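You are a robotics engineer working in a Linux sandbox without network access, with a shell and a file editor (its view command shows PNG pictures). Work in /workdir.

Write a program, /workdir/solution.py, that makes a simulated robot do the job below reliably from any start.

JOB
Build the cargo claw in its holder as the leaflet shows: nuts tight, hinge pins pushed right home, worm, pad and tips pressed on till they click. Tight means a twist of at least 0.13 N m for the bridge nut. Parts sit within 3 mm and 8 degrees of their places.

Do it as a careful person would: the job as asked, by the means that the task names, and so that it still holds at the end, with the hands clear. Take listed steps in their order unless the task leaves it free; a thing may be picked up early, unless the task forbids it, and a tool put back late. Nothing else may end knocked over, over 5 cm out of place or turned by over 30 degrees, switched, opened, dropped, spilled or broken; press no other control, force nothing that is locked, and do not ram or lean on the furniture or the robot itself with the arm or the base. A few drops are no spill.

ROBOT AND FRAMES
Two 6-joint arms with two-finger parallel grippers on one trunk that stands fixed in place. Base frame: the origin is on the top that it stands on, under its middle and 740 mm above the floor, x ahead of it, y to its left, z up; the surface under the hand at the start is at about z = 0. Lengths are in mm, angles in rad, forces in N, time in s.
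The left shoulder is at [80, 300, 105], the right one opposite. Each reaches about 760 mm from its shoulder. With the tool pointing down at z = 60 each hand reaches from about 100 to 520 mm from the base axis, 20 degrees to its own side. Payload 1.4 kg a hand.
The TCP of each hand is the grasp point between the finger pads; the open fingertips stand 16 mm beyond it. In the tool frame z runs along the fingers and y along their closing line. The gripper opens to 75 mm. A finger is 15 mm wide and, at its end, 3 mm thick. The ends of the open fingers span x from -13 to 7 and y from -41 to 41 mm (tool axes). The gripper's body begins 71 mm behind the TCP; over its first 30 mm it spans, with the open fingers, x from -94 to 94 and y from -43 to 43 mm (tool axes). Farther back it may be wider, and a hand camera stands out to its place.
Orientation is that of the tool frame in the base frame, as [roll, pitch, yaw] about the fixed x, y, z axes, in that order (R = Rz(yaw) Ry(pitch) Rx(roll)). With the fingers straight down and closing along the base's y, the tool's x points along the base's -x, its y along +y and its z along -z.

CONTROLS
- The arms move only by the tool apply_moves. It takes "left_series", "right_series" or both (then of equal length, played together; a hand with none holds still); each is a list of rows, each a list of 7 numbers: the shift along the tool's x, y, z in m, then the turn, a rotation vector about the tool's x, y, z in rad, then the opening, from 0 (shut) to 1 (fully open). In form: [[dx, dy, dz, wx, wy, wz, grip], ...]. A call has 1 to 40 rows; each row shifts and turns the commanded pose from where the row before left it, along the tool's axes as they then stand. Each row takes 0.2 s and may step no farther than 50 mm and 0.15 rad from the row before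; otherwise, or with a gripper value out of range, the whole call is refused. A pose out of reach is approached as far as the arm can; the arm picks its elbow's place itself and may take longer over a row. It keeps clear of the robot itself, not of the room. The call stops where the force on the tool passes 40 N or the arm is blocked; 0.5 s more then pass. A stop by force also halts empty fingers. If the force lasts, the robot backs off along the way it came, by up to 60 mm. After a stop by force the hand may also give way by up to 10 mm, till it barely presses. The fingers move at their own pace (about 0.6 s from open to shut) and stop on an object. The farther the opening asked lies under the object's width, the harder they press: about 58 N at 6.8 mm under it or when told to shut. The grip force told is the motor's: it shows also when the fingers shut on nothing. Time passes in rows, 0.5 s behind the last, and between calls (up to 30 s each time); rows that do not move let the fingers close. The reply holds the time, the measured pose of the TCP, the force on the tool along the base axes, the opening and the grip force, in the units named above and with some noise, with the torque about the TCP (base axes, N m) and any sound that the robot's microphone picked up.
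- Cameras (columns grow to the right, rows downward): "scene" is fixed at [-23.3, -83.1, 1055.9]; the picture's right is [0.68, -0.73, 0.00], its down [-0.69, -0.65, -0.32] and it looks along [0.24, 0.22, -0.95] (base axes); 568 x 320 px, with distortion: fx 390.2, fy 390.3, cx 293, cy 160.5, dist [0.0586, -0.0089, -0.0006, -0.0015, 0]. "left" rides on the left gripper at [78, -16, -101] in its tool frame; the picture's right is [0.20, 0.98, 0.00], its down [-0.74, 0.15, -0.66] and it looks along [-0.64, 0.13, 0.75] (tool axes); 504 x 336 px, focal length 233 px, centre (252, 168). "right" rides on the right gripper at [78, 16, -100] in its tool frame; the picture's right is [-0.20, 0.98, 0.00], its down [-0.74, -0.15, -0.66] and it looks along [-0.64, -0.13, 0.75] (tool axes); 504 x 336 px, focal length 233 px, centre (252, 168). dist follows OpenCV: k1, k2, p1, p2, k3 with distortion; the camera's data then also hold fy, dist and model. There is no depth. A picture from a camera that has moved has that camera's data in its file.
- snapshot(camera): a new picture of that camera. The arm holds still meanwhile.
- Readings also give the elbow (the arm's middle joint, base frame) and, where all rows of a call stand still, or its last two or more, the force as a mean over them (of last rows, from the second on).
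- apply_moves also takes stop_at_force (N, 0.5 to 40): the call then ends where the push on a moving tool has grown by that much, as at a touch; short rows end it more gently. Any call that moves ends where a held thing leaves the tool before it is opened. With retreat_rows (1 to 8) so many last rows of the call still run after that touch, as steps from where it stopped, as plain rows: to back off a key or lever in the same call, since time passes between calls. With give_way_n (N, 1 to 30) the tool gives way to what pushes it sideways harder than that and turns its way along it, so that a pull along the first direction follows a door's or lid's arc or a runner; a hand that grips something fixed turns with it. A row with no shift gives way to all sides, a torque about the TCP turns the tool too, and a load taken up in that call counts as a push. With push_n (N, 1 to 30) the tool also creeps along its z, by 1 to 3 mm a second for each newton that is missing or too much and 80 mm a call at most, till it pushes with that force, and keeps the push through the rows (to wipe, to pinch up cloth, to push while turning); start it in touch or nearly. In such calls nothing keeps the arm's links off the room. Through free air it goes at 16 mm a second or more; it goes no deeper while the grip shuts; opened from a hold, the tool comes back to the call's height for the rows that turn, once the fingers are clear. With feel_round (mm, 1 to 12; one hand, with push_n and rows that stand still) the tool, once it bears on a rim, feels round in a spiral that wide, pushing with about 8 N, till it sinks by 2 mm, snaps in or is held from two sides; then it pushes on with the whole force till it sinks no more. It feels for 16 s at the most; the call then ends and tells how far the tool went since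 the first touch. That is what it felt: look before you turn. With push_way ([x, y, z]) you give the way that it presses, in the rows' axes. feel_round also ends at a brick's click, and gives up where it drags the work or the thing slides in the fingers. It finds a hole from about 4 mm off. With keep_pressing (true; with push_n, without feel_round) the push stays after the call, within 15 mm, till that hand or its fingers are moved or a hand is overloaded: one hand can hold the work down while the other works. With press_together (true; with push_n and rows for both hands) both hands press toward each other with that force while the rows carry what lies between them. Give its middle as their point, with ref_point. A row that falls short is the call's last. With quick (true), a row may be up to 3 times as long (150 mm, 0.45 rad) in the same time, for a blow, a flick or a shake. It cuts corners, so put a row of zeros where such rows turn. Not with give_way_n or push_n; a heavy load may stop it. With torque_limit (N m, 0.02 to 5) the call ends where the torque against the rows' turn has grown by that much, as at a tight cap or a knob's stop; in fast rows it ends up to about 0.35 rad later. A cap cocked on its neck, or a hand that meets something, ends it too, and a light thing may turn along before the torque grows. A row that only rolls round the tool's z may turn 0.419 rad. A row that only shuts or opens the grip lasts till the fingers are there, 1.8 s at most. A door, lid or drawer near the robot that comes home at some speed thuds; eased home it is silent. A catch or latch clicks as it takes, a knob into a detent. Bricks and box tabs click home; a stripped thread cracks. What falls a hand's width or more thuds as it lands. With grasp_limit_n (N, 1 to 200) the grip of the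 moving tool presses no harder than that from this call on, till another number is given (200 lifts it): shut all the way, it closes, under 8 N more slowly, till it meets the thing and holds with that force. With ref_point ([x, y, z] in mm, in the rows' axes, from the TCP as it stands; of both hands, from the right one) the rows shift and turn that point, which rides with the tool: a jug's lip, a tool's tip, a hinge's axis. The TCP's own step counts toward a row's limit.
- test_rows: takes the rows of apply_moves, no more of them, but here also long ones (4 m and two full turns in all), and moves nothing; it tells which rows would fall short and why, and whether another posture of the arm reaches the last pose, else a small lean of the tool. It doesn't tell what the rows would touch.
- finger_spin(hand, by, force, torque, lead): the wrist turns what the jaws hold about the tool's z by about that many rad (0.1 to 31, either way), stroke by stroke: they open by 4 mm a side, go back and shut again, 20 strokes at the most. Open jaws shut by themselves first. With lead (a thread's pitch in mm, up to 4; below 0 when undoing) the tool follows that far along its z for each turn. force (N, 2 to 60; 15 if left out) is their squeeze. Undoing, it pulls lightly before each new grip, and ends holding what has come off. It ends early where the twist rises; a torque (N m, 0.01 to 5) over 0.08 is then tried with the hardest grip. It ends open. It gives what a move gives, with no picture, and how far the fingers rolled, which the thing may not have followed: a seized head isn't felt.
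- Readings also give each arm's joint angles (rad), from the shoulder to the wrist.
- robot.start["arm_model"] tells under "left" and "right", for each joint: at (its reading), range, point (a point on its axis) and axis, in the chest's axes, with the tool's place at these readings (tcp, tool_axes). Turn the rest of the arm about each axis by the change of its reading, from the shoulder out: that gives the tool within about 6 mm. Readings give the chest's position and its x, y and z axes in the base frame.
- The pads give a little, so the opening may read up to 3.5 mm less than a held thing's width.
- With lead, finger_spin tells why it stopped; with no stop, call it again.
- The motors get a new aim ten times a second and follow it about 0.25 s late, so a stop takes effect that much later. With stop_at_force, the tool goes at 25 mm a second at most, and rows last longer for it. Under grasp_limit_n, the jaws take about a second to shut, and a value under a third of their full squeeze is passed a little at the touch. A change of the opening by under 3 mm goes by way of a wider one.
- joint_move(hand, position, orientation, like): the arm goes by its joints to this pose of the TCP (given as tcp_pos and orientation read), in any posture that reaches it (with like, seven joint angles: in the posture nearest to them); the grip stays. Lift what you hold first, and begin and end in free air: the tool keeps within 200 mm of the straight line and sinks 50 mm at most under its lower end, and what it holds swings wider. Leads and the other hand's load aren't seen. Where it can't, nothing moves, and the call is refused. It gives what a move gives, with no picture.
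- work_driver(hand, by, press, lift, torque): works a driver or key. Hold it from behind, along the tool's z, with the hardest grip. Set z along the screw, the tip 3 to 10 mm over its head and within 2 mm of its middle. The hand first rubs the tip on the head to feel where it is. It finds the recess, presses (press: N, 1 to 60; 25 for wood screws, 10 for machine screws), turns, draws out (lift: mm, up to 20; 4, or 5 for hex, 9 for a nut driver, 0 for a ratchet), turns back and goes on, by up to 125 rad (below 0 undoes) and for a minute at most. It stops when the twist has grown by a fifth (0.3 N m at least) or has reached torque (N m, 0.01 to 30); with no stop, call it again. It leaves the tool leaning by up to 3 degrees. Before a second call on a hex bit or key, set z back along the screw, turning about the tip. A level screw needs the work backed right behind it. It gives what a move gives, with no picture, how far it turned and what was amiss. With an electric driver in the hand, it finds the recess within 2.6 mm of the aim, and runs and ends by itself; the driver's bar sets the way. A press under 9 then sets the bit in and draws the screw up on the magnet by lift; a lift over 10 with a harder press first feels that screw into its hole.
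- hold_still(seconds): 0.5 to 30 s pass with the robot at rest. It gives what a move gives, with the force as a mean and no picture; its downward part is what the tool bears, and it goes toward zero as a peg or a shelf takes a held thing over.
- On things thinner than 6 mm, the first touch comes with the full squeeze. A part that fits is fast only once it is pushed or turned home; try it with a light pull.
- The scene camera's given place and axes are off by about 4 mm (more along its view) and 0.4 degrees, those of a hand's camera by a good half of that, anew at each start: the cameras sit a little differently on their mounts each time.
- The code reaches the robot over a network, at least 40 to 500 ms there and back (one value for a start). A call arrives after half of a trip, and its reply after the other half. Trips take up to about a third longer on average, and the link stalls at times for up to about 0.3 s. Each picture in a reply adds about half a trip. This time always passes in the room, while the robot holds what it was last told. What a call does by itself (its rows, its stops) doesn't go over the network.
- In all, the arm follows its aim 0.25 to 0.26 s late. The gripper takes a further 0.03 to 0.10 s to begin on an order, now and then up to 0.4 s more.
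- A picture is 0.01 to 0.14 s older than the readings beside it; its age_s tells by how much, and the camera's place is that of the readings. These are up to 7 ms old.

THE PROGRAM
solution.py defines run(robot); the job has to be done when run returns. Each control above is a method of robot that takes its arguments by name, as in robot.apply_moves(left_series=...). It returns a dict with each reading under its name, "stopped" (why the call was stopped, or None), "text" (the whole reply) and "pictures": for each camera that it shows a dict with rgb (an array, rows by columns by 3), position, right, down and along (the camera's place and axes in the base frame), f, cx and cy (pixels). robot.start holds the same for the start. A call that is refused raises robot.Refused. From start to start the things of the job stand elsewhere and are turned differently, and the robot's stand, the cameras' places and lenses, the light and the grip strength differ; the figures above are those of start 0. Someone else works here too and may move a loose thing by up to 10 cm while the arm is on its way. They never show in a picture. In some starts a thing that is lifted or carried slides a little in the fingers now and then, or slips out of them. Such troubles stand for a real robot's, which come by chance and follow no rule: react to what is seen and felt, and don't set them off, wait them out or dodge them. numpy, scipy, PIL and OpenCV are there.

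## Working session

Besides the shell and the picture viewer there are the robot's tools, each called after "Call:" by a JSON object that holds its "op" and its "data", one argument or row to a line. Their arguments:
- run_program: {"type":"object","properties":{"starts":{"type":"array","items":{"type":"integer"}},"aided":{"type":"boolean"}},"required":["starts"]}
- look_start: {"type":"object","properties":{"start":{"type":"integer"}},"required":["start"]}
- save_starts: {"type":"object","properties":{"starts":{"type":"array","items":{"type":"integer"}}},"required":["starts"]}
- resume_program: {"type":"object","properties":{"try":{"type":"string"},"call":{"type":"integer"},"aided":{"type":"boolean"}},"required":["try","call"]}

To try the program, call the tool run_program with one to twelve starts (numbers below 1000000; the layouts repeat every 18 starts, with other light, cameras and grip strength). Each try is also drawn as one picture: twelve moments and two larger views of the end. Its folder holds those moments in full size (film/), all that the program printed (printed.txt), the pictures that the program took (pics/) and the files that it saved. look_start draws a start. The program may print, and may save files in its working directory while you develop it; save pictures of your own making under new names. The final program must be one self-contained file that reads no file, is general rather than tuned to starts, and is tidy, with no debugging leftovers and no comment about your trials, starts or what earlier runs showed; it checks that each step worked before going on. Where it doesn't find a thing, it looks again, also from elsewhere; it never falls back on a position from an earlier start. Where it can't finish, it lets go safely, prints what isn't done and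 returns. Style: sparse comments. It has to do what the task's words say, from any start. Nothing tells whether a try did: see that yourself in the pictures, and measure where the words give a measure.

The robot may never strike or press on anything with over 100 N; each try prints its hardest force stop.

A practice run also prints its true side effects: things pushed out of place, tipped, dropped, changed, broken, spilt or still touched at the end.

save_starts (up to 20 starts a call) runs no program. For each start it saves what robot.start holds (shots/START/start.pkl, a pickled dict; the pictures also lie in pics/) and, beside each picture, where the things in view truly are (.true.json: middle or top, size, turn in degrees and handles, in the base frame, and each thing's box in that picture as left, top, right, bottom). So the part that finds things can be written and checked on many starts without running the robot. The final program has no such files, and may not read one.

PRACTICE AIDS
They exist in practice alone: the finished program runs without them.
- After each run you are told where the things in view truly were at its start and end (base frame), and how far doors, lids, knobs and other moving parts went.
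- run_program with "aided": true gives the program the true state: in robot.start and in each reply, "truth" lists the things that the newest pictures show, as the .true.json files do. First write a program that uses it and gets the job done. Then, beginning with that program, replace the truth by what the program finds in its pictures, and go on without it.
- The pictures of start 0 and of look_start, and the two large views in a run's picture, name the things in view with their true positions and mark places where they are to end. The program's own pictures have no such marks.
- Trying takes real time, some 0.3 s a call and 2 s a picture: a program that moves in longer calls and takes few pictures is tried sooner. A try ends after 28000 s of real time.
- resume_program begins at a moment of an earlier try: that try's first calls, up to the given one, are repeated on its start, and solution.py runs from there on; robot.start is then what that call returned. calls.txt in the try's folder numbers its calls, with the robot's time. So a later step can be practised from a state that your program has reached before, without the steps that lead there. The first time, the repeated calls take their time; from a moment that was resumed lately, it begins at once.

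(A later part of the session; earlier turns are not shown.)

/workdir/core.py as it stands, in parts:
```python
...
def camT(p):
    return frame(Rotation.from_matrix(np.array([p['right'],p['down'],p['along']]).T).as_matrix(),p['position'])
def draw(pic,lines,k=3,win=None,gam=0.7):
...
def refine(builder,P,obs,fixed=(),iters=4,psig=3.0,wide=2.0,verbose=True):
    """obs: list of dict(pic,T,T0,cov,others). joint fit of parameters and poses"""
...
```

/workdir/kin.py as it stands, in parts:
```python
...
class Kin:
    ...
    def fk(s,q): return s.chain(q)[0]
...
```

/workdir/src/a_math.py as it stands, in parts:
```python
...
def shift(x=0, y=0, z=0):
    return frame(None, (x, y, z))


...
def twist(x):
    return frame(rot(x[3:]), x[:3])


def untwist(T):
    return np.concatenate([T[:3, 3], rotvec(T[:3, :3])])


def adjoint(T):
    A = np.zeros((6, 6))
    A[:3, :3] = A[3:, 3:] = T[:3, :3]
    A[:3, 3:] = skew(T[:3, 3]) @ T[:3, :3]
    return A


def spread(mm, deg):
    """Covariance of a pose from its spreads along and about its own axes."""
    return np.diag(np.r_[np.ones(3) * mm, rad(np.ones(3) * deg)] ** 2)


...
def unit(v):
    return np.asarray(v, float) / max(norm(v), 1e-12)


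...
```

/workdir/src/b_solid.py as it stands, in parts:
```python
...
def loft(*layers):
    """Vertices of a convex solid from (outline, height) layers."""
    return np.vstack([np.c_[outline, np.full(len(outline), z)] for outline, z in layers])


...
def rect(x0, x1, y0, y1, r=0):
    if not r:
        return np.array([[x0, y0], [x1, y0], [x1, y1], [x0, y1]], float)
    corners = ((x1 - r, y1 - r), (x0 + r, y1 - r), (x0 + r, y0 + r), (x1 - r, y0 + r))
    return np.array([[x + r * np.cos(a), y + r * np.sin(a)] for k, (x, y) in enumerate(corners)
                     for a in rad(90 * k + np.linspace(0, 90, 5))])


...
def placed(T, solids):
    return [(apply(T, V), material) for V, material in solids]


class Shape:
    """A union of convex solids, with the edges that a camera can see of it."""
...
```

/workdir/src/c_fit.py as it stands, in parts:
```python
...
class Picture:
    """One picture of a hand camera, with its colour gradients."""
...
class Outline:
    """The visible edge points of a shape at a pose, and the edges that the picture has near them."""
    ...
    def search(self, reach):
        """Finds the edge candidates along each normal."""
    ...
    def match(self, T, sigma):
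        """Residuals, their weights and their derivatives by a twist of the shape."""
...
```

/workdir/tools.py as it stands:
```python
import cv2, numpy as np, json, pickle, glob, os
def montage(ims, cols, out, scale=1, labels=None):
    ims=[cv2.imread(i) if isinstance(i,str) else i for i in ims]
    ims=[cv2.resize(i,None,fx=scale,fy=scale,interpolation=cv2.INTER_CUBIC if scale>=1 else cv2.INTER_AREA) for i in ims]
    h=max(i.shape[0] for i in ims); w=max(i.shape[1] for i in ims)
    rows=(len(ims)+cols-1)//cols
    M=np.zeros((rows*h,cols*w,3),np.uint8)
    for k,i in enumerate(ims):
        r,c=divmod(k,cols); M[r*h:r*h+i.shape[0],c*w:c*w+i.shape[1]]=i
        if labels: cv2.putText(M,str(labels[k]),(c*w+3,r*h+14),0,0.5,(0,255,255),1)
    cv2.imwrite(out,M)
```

Call:
{"op": "run_program", "data": {
  "starts": [9,5,15,13,2,12],
  "aided": true
}}

```text
start 9: the program ran to its end; ended at 245 s after 222 calls; force stops 0; side effects: none; picture: runs/007_start9/film.png
truly, at the start (base frame, mm): claw servo middle [154.0, 45.0, 22.0], turned -48.0 degrees; bronze bush middle [335.0, -153.0, 5.0], turned 94.0 degrees; bearing bridge middle [333.0, 88.0, 9.0], turned -132.0 degrees; toothed finger middle [434.0, 333.0, 61.0], turned 27.0 degrees; hinge pin middle [272.0, 295.0, 6.0], turned -75.0 degrees; toothed finger middle [459.0, 282.0, 61.0], turned 27.0 degrees; hinge pin middle [133.0, 190.0, 6.0], turned -85.0 degrees; toothed finger middle [485.0, 230.0, 61.0], turned 27.0 degrees; hinge pin middle [180.0, 145.0, 6.0], turned -70.0 degrees; toothed finger middle [511.0, 178.0, 61.0], turned 27.0 degrees; hinge pin middle [320.0, 176.0, 6.0], turned -117.0 degrees; worm gear middle [239.0, -184.0, 16.0], turned 172.0 degrees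; bridge nut middle [206.0, -124.0, 7.0], turned 154.0 degrees; bridge nut middle [298.0, -154.0, 7.0], turned -115.0 degrees; palm pad middle [330.0, -423.0, 8.0], turned 93.0 degrees; rubber tip middle [340.0, -293.0, 10.0], turned -23.0 degrees
truly, at the end (base frame, mm): claw servo middle [154.0, 45.0, 22.0], turned -48.0 degrees; bronze bush middle [335.0, -153.0, 5.0], turned 94.0 degrees; bearing bridge middle [333.0, 88.0, 9.0], turned -132.0 degrees; toothed finger middle [434.0, 333.0, 61.0], turned 27.0 degrees; toothed finger middle [459.0, 282.0, 61.0], turned 27.0 degrees; hinge pin middle [133.0, 190.0, 6.0], turned -85.0 degrees; toothed finger middle [485.0, 230.0, 61.0], turned 27.0 degrees; hinge pin middle [180.0, 145.0, 6.0], turned -70.0 degrees; toothed finger middle [511.0, 178.0, 61.0], turned 27.0 degrees; worm gear middle [239.0, -184.0, 16.0], turned 172.0 degrees; bridge nut middle [206.0, -124.0, 7.0], turned 154.0 degrees; bridge nut middle [298.0, -154.0, 7.0], turned -115.0 degrees; palm pad middle [330.0, -423.0, 8.0], turned 93.0 degrees; rubber tip middle [340.0, -293.0, 10.0], turned -23.0 degrees; rubber tip middle [408.0, -172.0, 10.0], turned -7.0 degrees; rubber tip middle [429.0, -335.0, 10.0], turned 16.0 degrees
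9 1798019119.8487961 260.0525085926056

start 5: the program ran to its end; ended at 244 s after 206 calls; force stops 0; side effects: none; picture: runs/007_start5/film.png
truly, at the start (base frame, mm): claw servo middle [321.0, -145.0, 22.0], turned -53.0 degrees; bronze bush middle [241.0, -288.0, 5.0], turned -114.0 degrees; bearing bridge middle [143.0, -86.0, 9.0], turned 89.0 degrees; toothed finger middle [372.0, 369.0, 61.0], turned 3.0 degrees; hinge pin middle [171.0, 250.0, 6.0], turned -76.0 degrees; toothed finger middle [374.0, 311.0, 61.0], turned 3.0 degrees; hinge pin middle [267.0, 279.0, 6.0], turned -82.0 degrees; toothed finger middle [377.0, 253.0, 61.0], turned 3.0 degrees; hinge pin middle [163.0, 81.0, 6.0], turned -86.0 degrees; toothed finger middle [380.0, 195.0, 61.0], turned 3.0 degrees; hinge pin middle [255.0, 92.0, 6.0], turned -54.0 degrees; bridge nut middle [473.0, -216.0, 7.0], turned -2.0 degrees; bridge nut middle [337.0, -286.0, 7.0], turned 4.0 degrees; palm pad middle [328.0, -450.0, 8.0], turned 91.0 degrees; rubber tip middle [408.0, -141.0, 10.0], turned 85.0 degrees; rubber tip middle [304.0, -216.0, 10.0], turned 156.0 degrees
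truly, at the end (base frame, mm): claw servo middle [321.0, -145.0, 22.0], turned -53.0 degrees; bronze bush middle [241.0, -288.0, 5.0], turned -114.0 degrees; bearing bridge middle [143.0, -86.0, 9.0], turned 89.0 degrees; toothed finger middle [372.0, 369.0, 61.0], turned 3.0 degrees; hinge pin middle [171.0, 250.0, 6.0], turned -76.0 degrees; toothed finger middle [374.0, 311.0, 61.0], turned 3.0 degrees; hinge pin middle [267.0, 279.0, 6.0], turned -82.0 degrees; toothed finger middle [377.0, 253.0, 61.0], turned 3.0 degrees; hinge pin middle [163.0, 81.0, 6.0], turned -86.0 degrees; toothed finger middle [380.0, 195.0, 61.0], turned 3.0 degrees; hinge pin middle [255.0, 92.0, 6.0], turned -54.0 degrees; worm gear middle [262.0, -360.0, 16.0], turned 102.0 degrees; bridge nut middle [473.0, -216.0, 7.0], turned -2.0 degrees; bridge nut middle [337.0, -286.0, 7.0], turned 4.0 degrees; palm pad middle [328.0, -450.0, 8.0], turned 91.0 degrees; rubber tip middle [408.0, -141.0, 10.0], turned 85.0 degrees
5 1798019097.5458229 246.28040480613708

start 15: the program ran to its end; ended at 211 s after 120 calls; force stops 0; side effects: none; picture: runs/007_start15/film.png
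truly, at the start (base frame, mm): claw servo middle [407.0, -208.0, 22.0], turned -4.0 degrees; bearing bridge middle [466.0, -210.0, 9.0], turned 174.0 degrees; toothed finger middle [386.0, 291.0, 61.0], turned 22.0 degrees; hinge pin middle [167.0, 250.0, 6.0], turned -87.0 degrees; toothed finger middle [407.0, 237.0, 61.0], turned 22.0 degrees; hinge pin middle [145.0, 192.0, 6.0], turned -96.0 degrees; toothed finger middle [429.0, 183.0, 61.0], turned 22.0 degrees; hinge pin middle [283.0, 174.0, 6.0], turned -88.0 degrees; toothed finger middle [451.0, 130.0, 61.0], turned 22.0 degrees; hinge pin middle [257.0, 130.0, 6.0], turned -126.0 degrees; worm gear middle [176.0, -151.0, 16.0], turned 123.0 degrees; bridge nut middle [294.0, -242.0, 7.0], turned 63.0 degrees; bridge nut middle [255.0, -335.0, 7.0], turned -92.0 degrees; palm pad middle [465.0, -412.0, 8.0], turned -23.0 degrees; rubber tip middle [471.0, -66.0, 10.0], turned 17.0 degrees; rubber tip middle [335.0, -333.0, 10.0], turned -117.0 degrees
truly, at the end (base frame, mm): claw servo middle [407.0, -208.0, 22.0], turned -4.0 degrees; bronze bush middle [264.0, -286.0, 5.0], turned 148.0 degrees; bearing bridge middle [466.0, -210.0, 9.0], turned 174.0 degrees; toothed finger middle [386.0, 291.0, 61.0], turned 22.0 degrees; hinge pin middle [167.0, 250.0, 6.0], turned -87.0 degrees; toothed finger middle [407.0, 237.0, 61.0], turned 22.0 degrees; hinge pin middle [145.0, 192.0, 6.0], turned -96.0 degrees; toothed finger middle [429.0, 183.0, 61.0], turned 22.0 degrees; hinge pin middle [283.0, 174.0, 6.0], turned -88.0 degrees; toothed finger middle [451.0, 130.0, 61.0], turned 22.0 degrees; hinge pin middle [257.0, 130.0, 6.0], turned -126.0 degrees; worm gear middle [176.0, -151.0, 16.0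], turned 123.0 degrees; bridge nut middle [294.0, -242.0, 7.0], turned 63.0 degrees; bridge nut middle [255.0, -335.0, 7.0], turned -92.0 degrees; palm pad middle [465.0, -412.0, 8.0], turned -23.0 degrees; rubber tip middle [471.0, -66.0, 10.0], turned 17.0 degrees
unreachable [250.47 -52.03 145.9 ] 3.111520875585705e-05 [ 2.39  1.53  1.22  0.37  1.26 -2.74]
15 1798019098.459587 211.87018179893494

start 13: the program ran to its end; ended at 165 s after 120 calls; force stops 0; side effects: none; picture: runs/007_start13/film.png
truly, at the start (base frame, mm): claw servo middle [201.0, 70.0, 22.0], turned -67.0 degrees; bronze bush middle [232.0, -80.0, 5.0], turned 39.0 degrees; bearing bridge middle [578.0, -188.0, 9.0], turned -73.0 degrees; toothed finger middle [393.0, 413.0, 61.0], turned -17.0 degrees; hinge pin middle [238.0, 329.0, 6.0], turned -69.0 degrees; toothed finger middle [376.0, 358.0, 61.0], turned -17.0 degrees; hinge pin middle [342.0, 165.0, 6.0], turned -89.0 degrees; toothed finger middle [360.0, 302.0, 61.0], turned -17.0 degrees; hinge pin middle [177.0, 218.0, 6.0], turned -114.0 degrees; toothed finger middle [343.0, 246.0, 61.0], turned -17.0 degrees; hinge pin middle [148.0, 133.0, 6.0], turned -68.0 degrees; worm gear middle [425.0, -110.0, 16.0], turned 105.0 degrees; bridge nut middle [374.0, -226.0, 7.0], turned 172.0 degrees; bridge nut middle [249.0, -264.0, 7.0], turned -144.0 degrees; palm pad middle [327.0, -219.0, 8.0], turned -85.0 degrees; rubber tip middle [489.0, -83.0, 10.0], turned -27.0 degrees
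truly, at the end (base frame, mm): claw servo middle [201.0, 70.0, 22.0], turned -67.0 degrees; bronze bush middle [232.0, -80.0, 5.0], turned 39.0 degrees; bearing bridge middle [578.0, -188.0, 9.0], turned -73.0 degrees; hinge pin middle [238.0, 329.0, 6.0], turned -69.0 degrees; hinge pin middle [342.0, 165.0, 6.0], turned -89.0 degrees; toothed finger middle [360.0, 302.0, 61.0], turned -17.0 degrees; hinge pin middle [177.0, 218.0, 6.0], turned -114.0 degrees; toothed finger middle [343.0, 246.0, 61.0], turned -17.0 degrees; hinge pin middle [148.0, 133.0, 6.0], turned -68.0 degrees; worm gear middle [425.0, -110.0, 16.0], turned 105.0 degrees; bridge nut middle [374.0, -226.0, 7.0], turned 172.0 degrees; bridge nut middle [249.0, -264.0, 7.0], turned -144.0 degrees; palm pad middle [327.0, -219.0, 8.0], turned -85.0 degrees; rubber tip middle [489.0, -83.0, 10.0], turned -27.0 degrees; rubber tip middle [437.0, -173.0, 10.0], turned -85.0 degrees; rubber tip middle [318.0, -109.0, 10.0], turned -40.0 degrees
13 1798019097.6103158 178.89481449127197

start 2: the program ran to its end; ended at 183 s after 120 calls; force stops 0; side effects: none; picture: runs/007_start2/film.png
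truly, at the start (base frame, mm): claw servo middle [486.0, -425.0, 22.0], turned -36.0 degrees; bearing bridge middle [334.0, -38.0, 9.0], turned 139.0 degrees; toothed finger middle [336.0, 227.0, 61.0], turned 10.0 degrees; hinge pin middle [131.0, 22.0, 6.0], turned -125.0 degrees; toothed finger middle [346.0, 170.0, 61.0], turned 10.0 degrees; hinge pin middle [223.0, 112.0, 6.0], turned -102.0 degrees; toothed finger middle [356.0, 113.0, 61.0], turned 10.0 degrees; hinge pin middle [160.0, -79.0, 6.0], turned -79.0 degrees; toothed finger middle [366.0, 56.0, 61.0], turned 10.0 degrees; hinge pin middle [195.0, -140.0, 6.0], turned -112.0 degrees; worm gear middle [110.0, -510.0, 16.0], turned 17.0 degrees; bridge nut middle [199.0, -431.0, 7.0], turned -126.0 degrees; bridge nut middle [200.0, -382.0, 7.0], turned -37.0 degrees; palm pad middle [246.0, -573.0, 8.0], turned 112.0 degrees; rubber tip middle [378.0, -312.0, 10.0], turned 44.0 degrees; rubber tip middle [418.0, -361.0, 10.0], turned -119.0 degrees
truly, at the end (base frame, mm): claw servo middle [486.0, -425.0, 22.0], turned -36.0 degrees; bronze bush middle [362.0, -447.0, 5.0], turned 80.0 degrees; bearing bridge middle [334.0, -38.0, 9.0], turned 139.0 degrees; toothed finger middle [336.0, 227.0, 61.0], turned 10.0 degrees; hinge pin middle [131.0, 22.0, 6.0], turned -125.0 degrees; toothed finger middle [346.0, 170.0, 61.0], turned 10.0 degrees; hinge pin middle [223.0, 112.0, 6.0], turned -102.0 degrees; toothed finger middle [356.0, 113.0, 61.0], turned 10.0 degrees; hinge pin middle [160.0, -79.0, 6.0], turned -79.0 degrees; toothed finger middle [366.0, 56.0, 61.0], turned 10.0 degrees; hinge pin middle [195.0, -140.0, 6.0], turned -112.0 degrees; worm gear middle [110.0, -510.0, 16.0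], turned 17.0 degrees; palm pad middle [246.0, -573.0, 8.0], turned 112.0 degrees; rubber tip middle [378.0, -312.0, 10.0], turned 44.0 degrees; rubber tip middle [418.0, -361.0, 10.0], turned -119.0 degrees; rubber tip middle [441.0, -558.0, 10.0], turned 91.0 degrees
2 1798019122.215204 192.20594906806946

start 12: the program ran to its end; ended at 171 s after 120 calls; force stops 0; side effects: none; picture: runs/007_start12/film.png
truly, at the start (base frame, mm): claw servo middle [318.0, -221.0, 22.0], turned 66.0 degrees; bronze bush middle [382.0, -359.0, 5.0], turned 30.0 degrees; bearing bridge middle [141.0, -424.0, 9.0], turned -43.0 degrees; toothed finger middle [332.0, 282.0, 61.0], turned 3.0 degrees; hinge pin middle [152.0, 246.0, 6.0], turned -53.0 degrees; toothed finger middle [336.0, 224.0, 61.0], turned 3.0 degrees; hinge pin middle [180.0, 64.0, 6.0], turned -100.0 degrees; toothed finger middle [339.0, 166.0, 61.0], turned 3.0 degrees; hinge pin middle [237.0, 121.0, 6.0], turned -99.0 degrees; toothed finger middle [342.0, 108.0, 61.0], turned 3.0 degrees; hinge pin middle [252.0, 52.0, 6.0], turned -93.0 degrees; worm gear middle [114.0, -55.0, 16.0], turned -84.0 degrees; bridge nut middle [352.0, -296.0, 7.0], turned -132.0 degrees; bridge nut middle [341.0, -354.0, 7.0], turned 174.0 degrees; palm pad middle [359.0, -450.0, 8.0], turned 51.0 degrees; rubber tip middle [375.0, -203.0, 10.0], turned 169.0 degrees
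truly, at the end (base frame, mm): claw servo middle [318.0, -221.0, 22.0], turned 66.0 degrees; bronze bush middle [382.0, -359.0, 5.0], turned 30.0 degrees; bearing bridge middle [141.0, -424.0, 9.0], turned -43.0 degrees; toothed finger middle [332.0, 282.0, 61.0], turned 3.0 degrees; hinge pin middle [152.0, 246.0, 6.0], turned -53.0 degrees; toothed finger middle [336.0, 224.0, 61.0], turned 3.0 degrees; hinge pin middle [180.0, 64.0, 6.0], turned -100.0 degrees; toothed finger middle [339.0, 166.0, 61.0], turned 3.0 degrees; hinge pin middle [237.0, 121.0, 6.0], turned -99.0 degrees; toothed finger middle [342.0, 108.0, 61.0], turned 3.0 degrees; hinge pin middle [252.0, 52.0, 6.0], turned -93.0 degrees; worm gear middle [114.0, -55.0, 16.0], turned -84.0 degrees; bridge nut middle [352.0, -296.0, 7.0], turned -132.0 degrees; bridge nut middle [341.0, -354.0, 7.0], turned 174.0 degrees; palm pad middle [359.0, -450.0, 8.0], turned 51.0 degrees; rubber tip middle [375.0, -203.0, 10.0], turned 169.0 degrees
12 1798019097.5671723 186.45525455474854
```

```bash
cd /workdir
python3 -c "
from core import *
for f in sorted(glob.glob('runs/007*/*_steps.pkl')):
    rec=pickle.load(open(f,'rb'))
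    if not rec: continue
    print(f)
    for j in range(6):
        R=[r for r in rec if r[0]==j]
        print(j,np.array([r[2][j]-r[1] for r in R])*1000)
    print('cmd',np.array([r[1] for r in R])*1000)
L=pickle.load(open('runs/007_start9/left.pkl','rb')); R=pickle.load(open('runs/007_start9/right.pkl','rb'))
g=lambda l:(255*np.clip(l['pic']['rgb'][:,:,::-1]/200.,0,1)**0.6).astype(np.uint8)
print([l['w'] for l in L if l['tag']=='grip'])
montage([g(l) for l in R if l['tag']=='mutual']+[g(L[i]) for i in (0,2,5)]+[g(R[3])],3,'v/a.png',1.2)
"
```

```text
runs/007_start5/right_steps.pkl
0 [-2.02 -5.87 -2.95 -2.55  4.56  8.95  6.92  6.74  5.47  6.49  5.96 -1.5  -6.89 -7.02]
1 [-24.74 -25.64 -25.44 -20.88 -10.81   1.9   13.64  26.23  19.31  23.53  17.24   3.09  -7.02 -16.65]
2 [  1.34  -9.37 -20.91 -10.12   3.25  14.38  24.81  25.74  26.04  19.28  23.81  11.8    1.65 -10.5 ]
3 [-11.31 -14.24 -17.62 -13.5    3.53  14.07  12.5   17.2   16.76  18.62  12.62  -0.1  -12.64 -20.38]
4 [ -1.32 -10.53 -10.64 -16.41  -1.86   8.86  18.1   16.06  19.24  15.59  16.1    4.15  -5.85 -10.78]
5 [-11.19 -13.87 -14.04 -16.95  -2.99   8.44  11.91  12.99  12.11  12.86  13.06  -0.75 -11.16 -14.47]
cmd [ 12.  24.  36.  48.  36.  24.  12.   0. -12. -24. -36. -24. -12.   0.]
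runs/007_start9/left_steps.pkl
0 [-6.25 -7.14 -4.85 -6.    3.11  8.97  5.84  6.11  5.47  7.59  9.39  0.85 -3.35 -1.68]
1 [ 11.52  -0.49 -12.67 -20.21  -8.49   4.04  15.79  27.55  30.32  20.16  30.34  12.6    2.69  -8.83]
2 [-13.85  -9.4   -4.4  -11.29   2.14  12.74  24.19  28.22  31.21  19.16  17.43   4.41  -6.26  -9.05]
3 [-10.22 -15.28 -17.16 -21.15  -8.78   2.82  14.48  18.27  19.79  21.79  14.97  -6.14 -14.95 -17.78]
4 [-14.84 -19.15 -12.37 -15.84  -3.87   5.42  10.78  11.03  11.28  11.21  11.49  -0.56 -10.04 -15.62]
5 [-11.84 -18.09 -14.63 -12.34   3.15  14.59  14.68  15.61  13.67  16.43  14.96   0.3   -9.95 -17.78]
cmd [ 12.  24.  36.  48.  36.  24.  12.   0. -12. -24. -36. -24. -12.   0.]
[75.0, 56.1, 38.0, 23.1, 10.9, 0.0]
```

View /workdir/v/a.png

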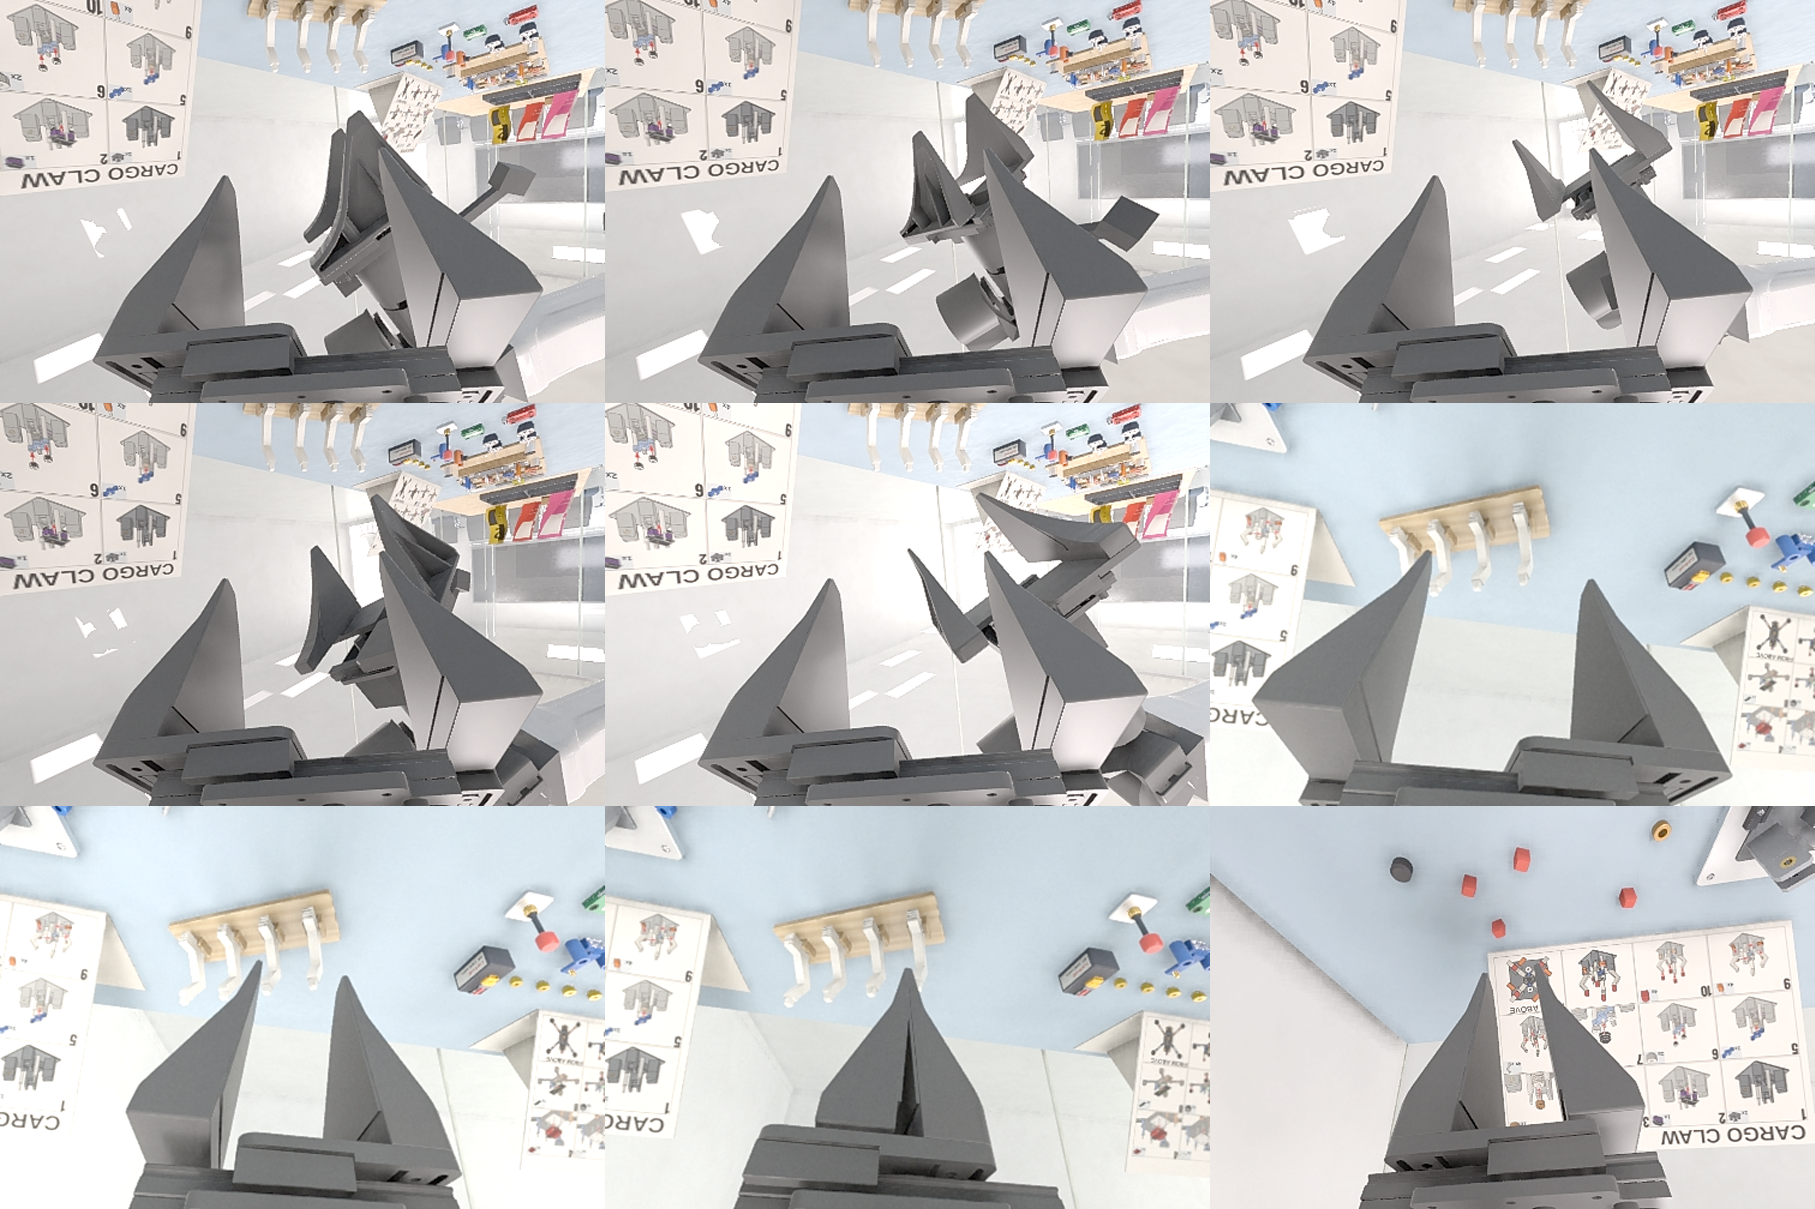

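```bash
cd /workdir; cat > tri.py <<'E'
from core import *
L=pickle.load(open('runs/007_start9/left.pkl','rb')); R=pickle.load(open('runs/007_start9/right.pkl','rb'))
print(inv(L[0]['T'])@camT(L[0]['pic'])); print(inv(R[0]['T'])@camT(R[0]['pic']))
from kin import Kin
K=Kin(pickle.load(open('shots/9/start.pkl','rb'))['arm_model']['left'])
print(np.abs([untwist(inv(K.fk(l['q']))@l['T']) for l in L]).max(0))
def tri(side,obs):
    A=np.zeros((3,3));b=np.zeros(3)
    for l,u,v in obs:
        C=inv(l['T'])@camT(l['pic']); d=unit(C[:3,:3]@[((u%605)/1.2-252)/233.2,((v%403)/1.2-168)/233.2,1]); o=C[:3,3]-[0,side*l['w']/2,0]
        M=np.eye(3)-np.outer(d,d); A+=M; b+=M@o
    return np.linalg.solve(A,b).round(1)
a,b,c,r,r0=L[0],L[2],L[5],R[3],R[0]
print('-tip',tri(-1,[(a,1427,552),(b,259,961),(c,906,968),(r,1484,973),(r0,225,176)]))
print('+tip',tri(1,[(a,1590,580),(b,344,976),(c,909,968),(r,1538,963),(r0,380,148)]))
print('-knee',tri(-1,[(a,1256,692),(b,127,1105),(c,817,1100),(r,1410,1085),(r0,131,290)]))
print('+knee',tri(1,[(a,1682,683),(b,420,1080),(c,985,1080),(r,1642,1095),(r0,542,288)]))
print('-iknee',tri(-1,[(a,1363,680),(b,222,1098)]), '+iknee',tri(1,[(r,1562,1095),(r0,458,297)]))
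print('-back',tri(-1,[(a,1392,757),(b,226,1160),(r,1503,1125),(r0,243,318)]))
print('+back',tri(1,[(a,1573,735),(b,331,1130),(r0,413,345)]))
print('+frontbase',tri(1,[(a,1650,738),(b,388,1135)]), '+basecorner',tri(1,[(a,1731,770),(b,457,1168),(c,996,1166)]))
g=lambda l,w:draw(Picture(l['pic']),[],4,w,0.55)
M=[l for l in R if l['tag']=='mutual']
for l in M[:1]+M[2:3]+M[4:]: print(inv(l['other'])@camT(l['pic']))
montage([g(M[0],(230,70,230,200)),g(M[4],(230,60,230,200)),g(R[1],(70,100,230,220)),g(R[1],(250,100,230,220))],2,'v/a.png')
E
python3 tri.py
```

```text
[[   0.2    -0.74   -0.64   78.19]
 [   0.98    0.15    0.13  -15.75]
 [   0.     -0.66    0.75 -100.29]
 [   0.      0.      0.      1.  ]]
[[  -0.2    -0.74   -0.64   77.64]
 [   0.98   -0.15   -0.13   17.24]
 [  -0.     -0.66    0.75 -100.76]
 [   0.      0.      0.      1.  ]]
[0.46 0.57 0.87 0.   0.   0.  ]
-tip [ 3.6 -1.9 16.2]
+tip [ 3.8  2.1 16.3]
-knee [  3.9 -24.9 -55.1]
+knee [  9.8  21.4 -54.1]
-iknee [  8.4  -3.8 -58.9] +iknee [  9.6   4.9 -62.3]
-back [-24.9   3.9 -55.7]
+back [-21.5  -5.6 -55.7]
+frontbase [ -6.2  11.6 -58.4] +basecorner [  8.3  21.4 -72.7]
[[   0.72   -0.69   -0.06  -55.37]
 [  -0.09   -0.18    0.98 -238.91]
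 [  -0.69   -0.7    -0.19    8.46]
 [   0.      0.      0.      1.  ]]
[[ -0.16   0.38  -0.91 243.58]
 [  0.7   -0.61  -0.38  24.29]
 [ -0.69  -0.7   -0.17   0.55]
 [  0.     0.     0.     1.  ]]
[[  -0.03   -0.23    0.97 -242.47]
 [  -0.72    0.68    0.14   35.95]
 [  -0.7    -0.69   -0.18    4.85]
 [   0.      0.      0.      1.  ]]
```

View /workdir/v/a.png

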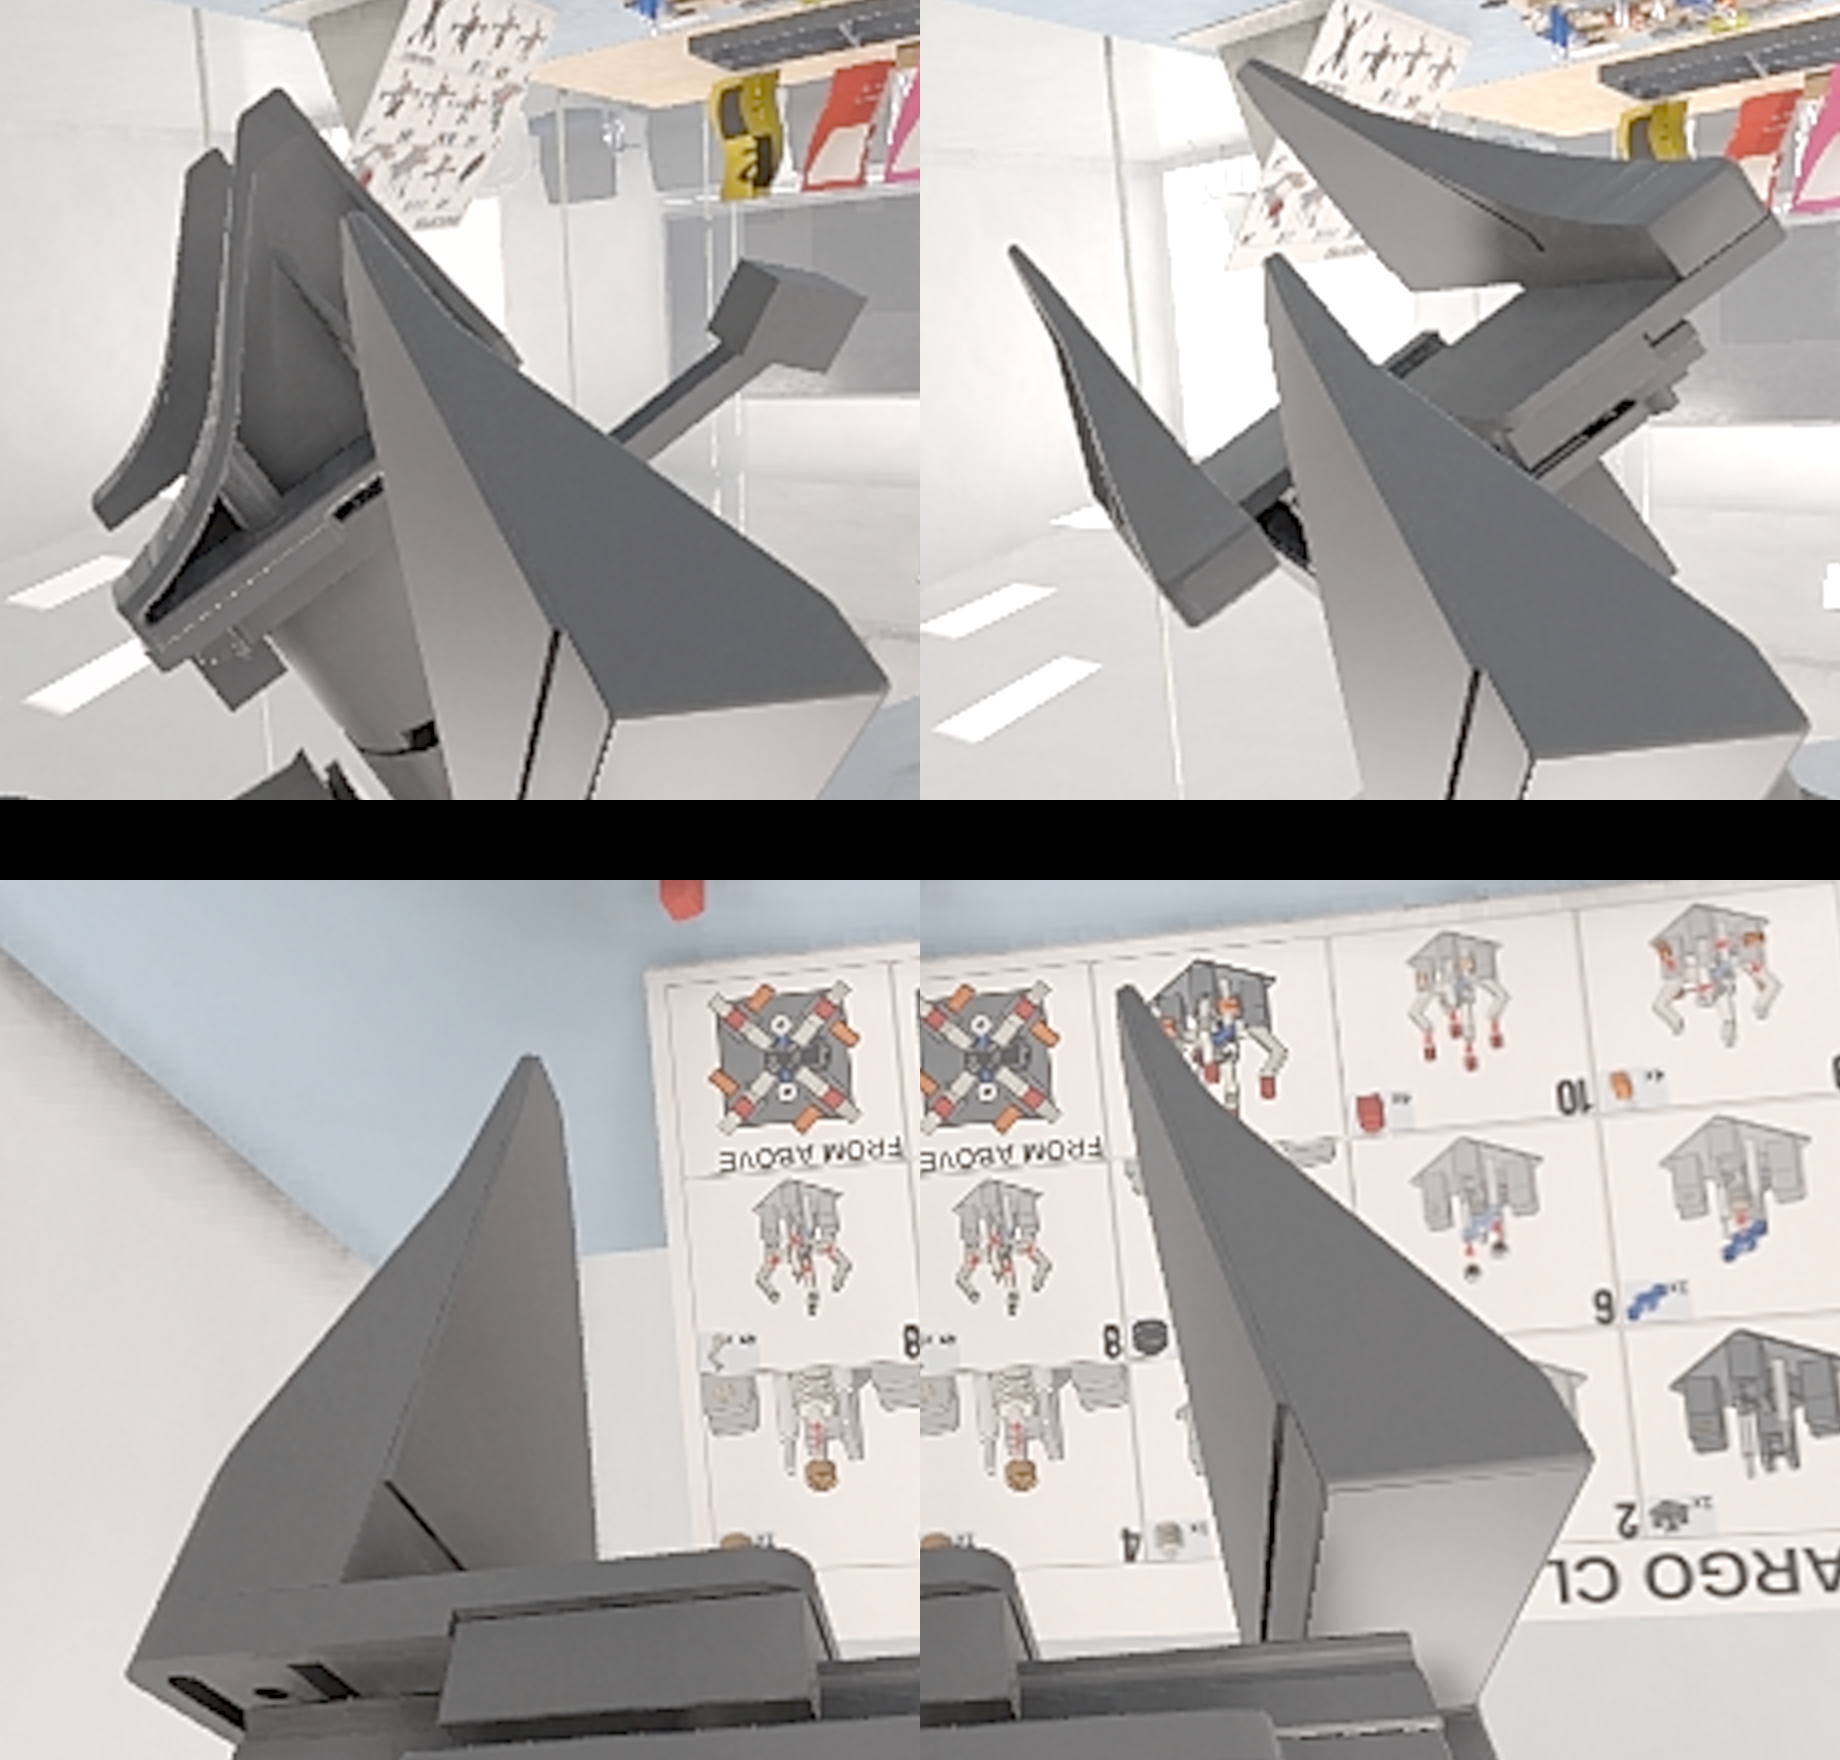

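```bash
cd /workdir; cat > mj.py <<'E'
from core import *
PJ=dict(f0=3.5,f1=8.5,b0=-5,b1=-13,b2=-22,b3=-40,t0=2.5,t1=5.5,t2=9,t3=19,t4=23,z0=16.3,z1=6,z2=-5,z3=-42,z4=-56,i0=0.0,i1=0.0)
def jaw(p):
    g=type('o',(),p); zs=[g.z0,g.z1,g.z2,g.z3,g.z4]
    fr=lambda z:g.f0+(g.f1-g.f0)*(16-z)/72; ii=lambda z:g.i0+(g.i1-g.i0)*(16-z)/72
    lay=[(rect(b,fr(z),ii(z),t),z) for b,t,z in zip((g.b0,g.b1,g.b2,g.b3,g.b3-25),(g.t0,g.t1,g.t2,g.t3,g.t4),zs)]
    return [(loft(a,b),'jaw') for a,b in zip(lay,lay[1:])]
def jaws(p,w):
    J=placed(shift(0,w/2),jaw(p)); return J+[(V*[1,-1,1],m) for V,m in J]
BODY=Shape([(box(-90,14,-75,75,-100,-54),'jaw')])
if __name__=='__main__':
    G=[]
    for d in sorted(glob.glob('runs/007*')):
        for h in ('left','right'):
            L=[l for l in pickle.load(open(f'{d}/{h}.pkl','rb')) if l['tag']=='grip']
            T0=inv(camT(L[0]['pic']))@L[0]['T']; G.append(dict(T0=T0,T=T0.copy(),obs=[(Picture(l['pic']),l['w']) for l in L[:5]]))
    P=dict(PJ); keys=[k for k in P if k not in ('z1','t4')]
    for it in range(12):
        wide=[6,5,4,3,3,2,2,2,1.2,1.2,1,1][it]
        A=np.eye(len(keys))/25; b=np.array([PJ[k]-P[k] for k in keys])/25; st=[]; sc=[]
        for g in G:
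            Ad=adjoint(inv(g['T0'])); pr=inv(Ad@spread([1.5,1.5,2.5],0.25)@Ad.T)
            Hjj=pr.copy(); gj=-pr@untwist(inv(g['T0'])@g['T']); Hjk=np.zeros((6,len(keys))); g['l']=[]
            for pic,w in g['obs']:
                sh=Shape(jaws(P,w)); l=Outline(pic,sh,g['T'],[(BODY,g['T'])]); l.change[:]=0; l.search(2*wide+1); r,wt,J=l.match(g['T'],wide); wt=wt*np.where(l.rim,1,0.3)*0.3
                dV=np.array([(np.vstack([V for V,_ in jaws({**P,k:P[k]+0.01},w)])-sh.V)/0.01 for k in keys])
                e=sh.ends[l.edge]; dX=dV[:,e[:,0]]*(1-l.t)[None,:,None]+dV[:,e[:,1]]*l.t[None,:,None]; K=np.einsum('knj,nj->nk',dX,J[:,:3])
                Hjj+=J.T@(J*wt[:,None]); Hjk+=J.T@(K*wt[:,None]); gj+=J.T@(wt*r); A+=K.T@(K*wt[:,None]); b+=K.T@(wt*r); g['l'].append((l,wt*3.3)); sc.append(np.sqrt((wt*r*r).sum()/wt.sum()))
            A-=Hjk.T@np.linalg.solve(Hjj,Hjk); b-=Hjk.T@np.linalg.solve(Hjj,gj); st.append((Hjj,Hjk,gj))
        d=np.linalg.solve(A,b)
        for k,x in zip(keys,d): P[k]+=x
        for g,(Hjj,Hjk,gj) in zip(G,st): g['T']=g['T']@twist(np.linalg.solve(Hjj,gj-Hjk@d))
    print(np.mean(sc),{k:round(float(v),2) for k,v in P.items()})
    for g in G: print(untwist(g['T0']@inv(g['T']))*[1,1,1,57.3,57.3,57.3])
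    pickle.dump((P,[g['T'] for g in G]),open('jaw.pkl','wb'))
    montage([draw(G[i]['obs'][j][0],[(G[i]['l'][j][0].uv,G[i]['l'][j][1])],2.8,(100,100,300,200)) for i,j in ((0,1),(1,1),(10,3),(11,2))],2,'v/a.png')
E
python3 mj.py
```

```text
0.27441191334330634 {'f0': 6.38, 'f1': 6.24, 'b0': -3.26, 'b1': -10.53, 'b2': -17.28, 'b3': -30.05, 't0': 2.7, 't1': 3.82, 't2': 4.88, 't3': 7.41, 't4': 23.0, 'z0': 11.93, 'z1': 6.0, 'z2': 0.12, 'z3': -14.26, 'z4': -51.39, 'i0': -0.43, 'i1': 3.13}
[-0.4   3.62 -1.1  -0.01  0.09  0.05]
[ 3.96  0.35 -1.85  0.06  0.32  0.11]
[ 3.13  1.68 -6.82  0.1  -0.11  0.03]
[ 1.25 -0.69  0.49 -0.02 -0.08  0.07]
[-0.53 -0.6   0.26  0.03 -0.15 -0.03]
[-0.78 -1.06  0.76 -0.11  0.12 -0.05]
[-0.76  0.61 -1.92 -0.02 -0.09  0.23]
[-0.96  1.07  0.13 -0.01 -0.07 -0.12]
[ 1.64  0.26 -1.25 -0.01  0.01 -0.04]
[-1.55  1.64  0.83 -0.16 -0.11  0.2 ]
[ 0.66  0.02  1.79 -0.03 -0.12 -0.03]
[-1.31  0.04 -3.05 -0.12 -0.04 -0.02]
```

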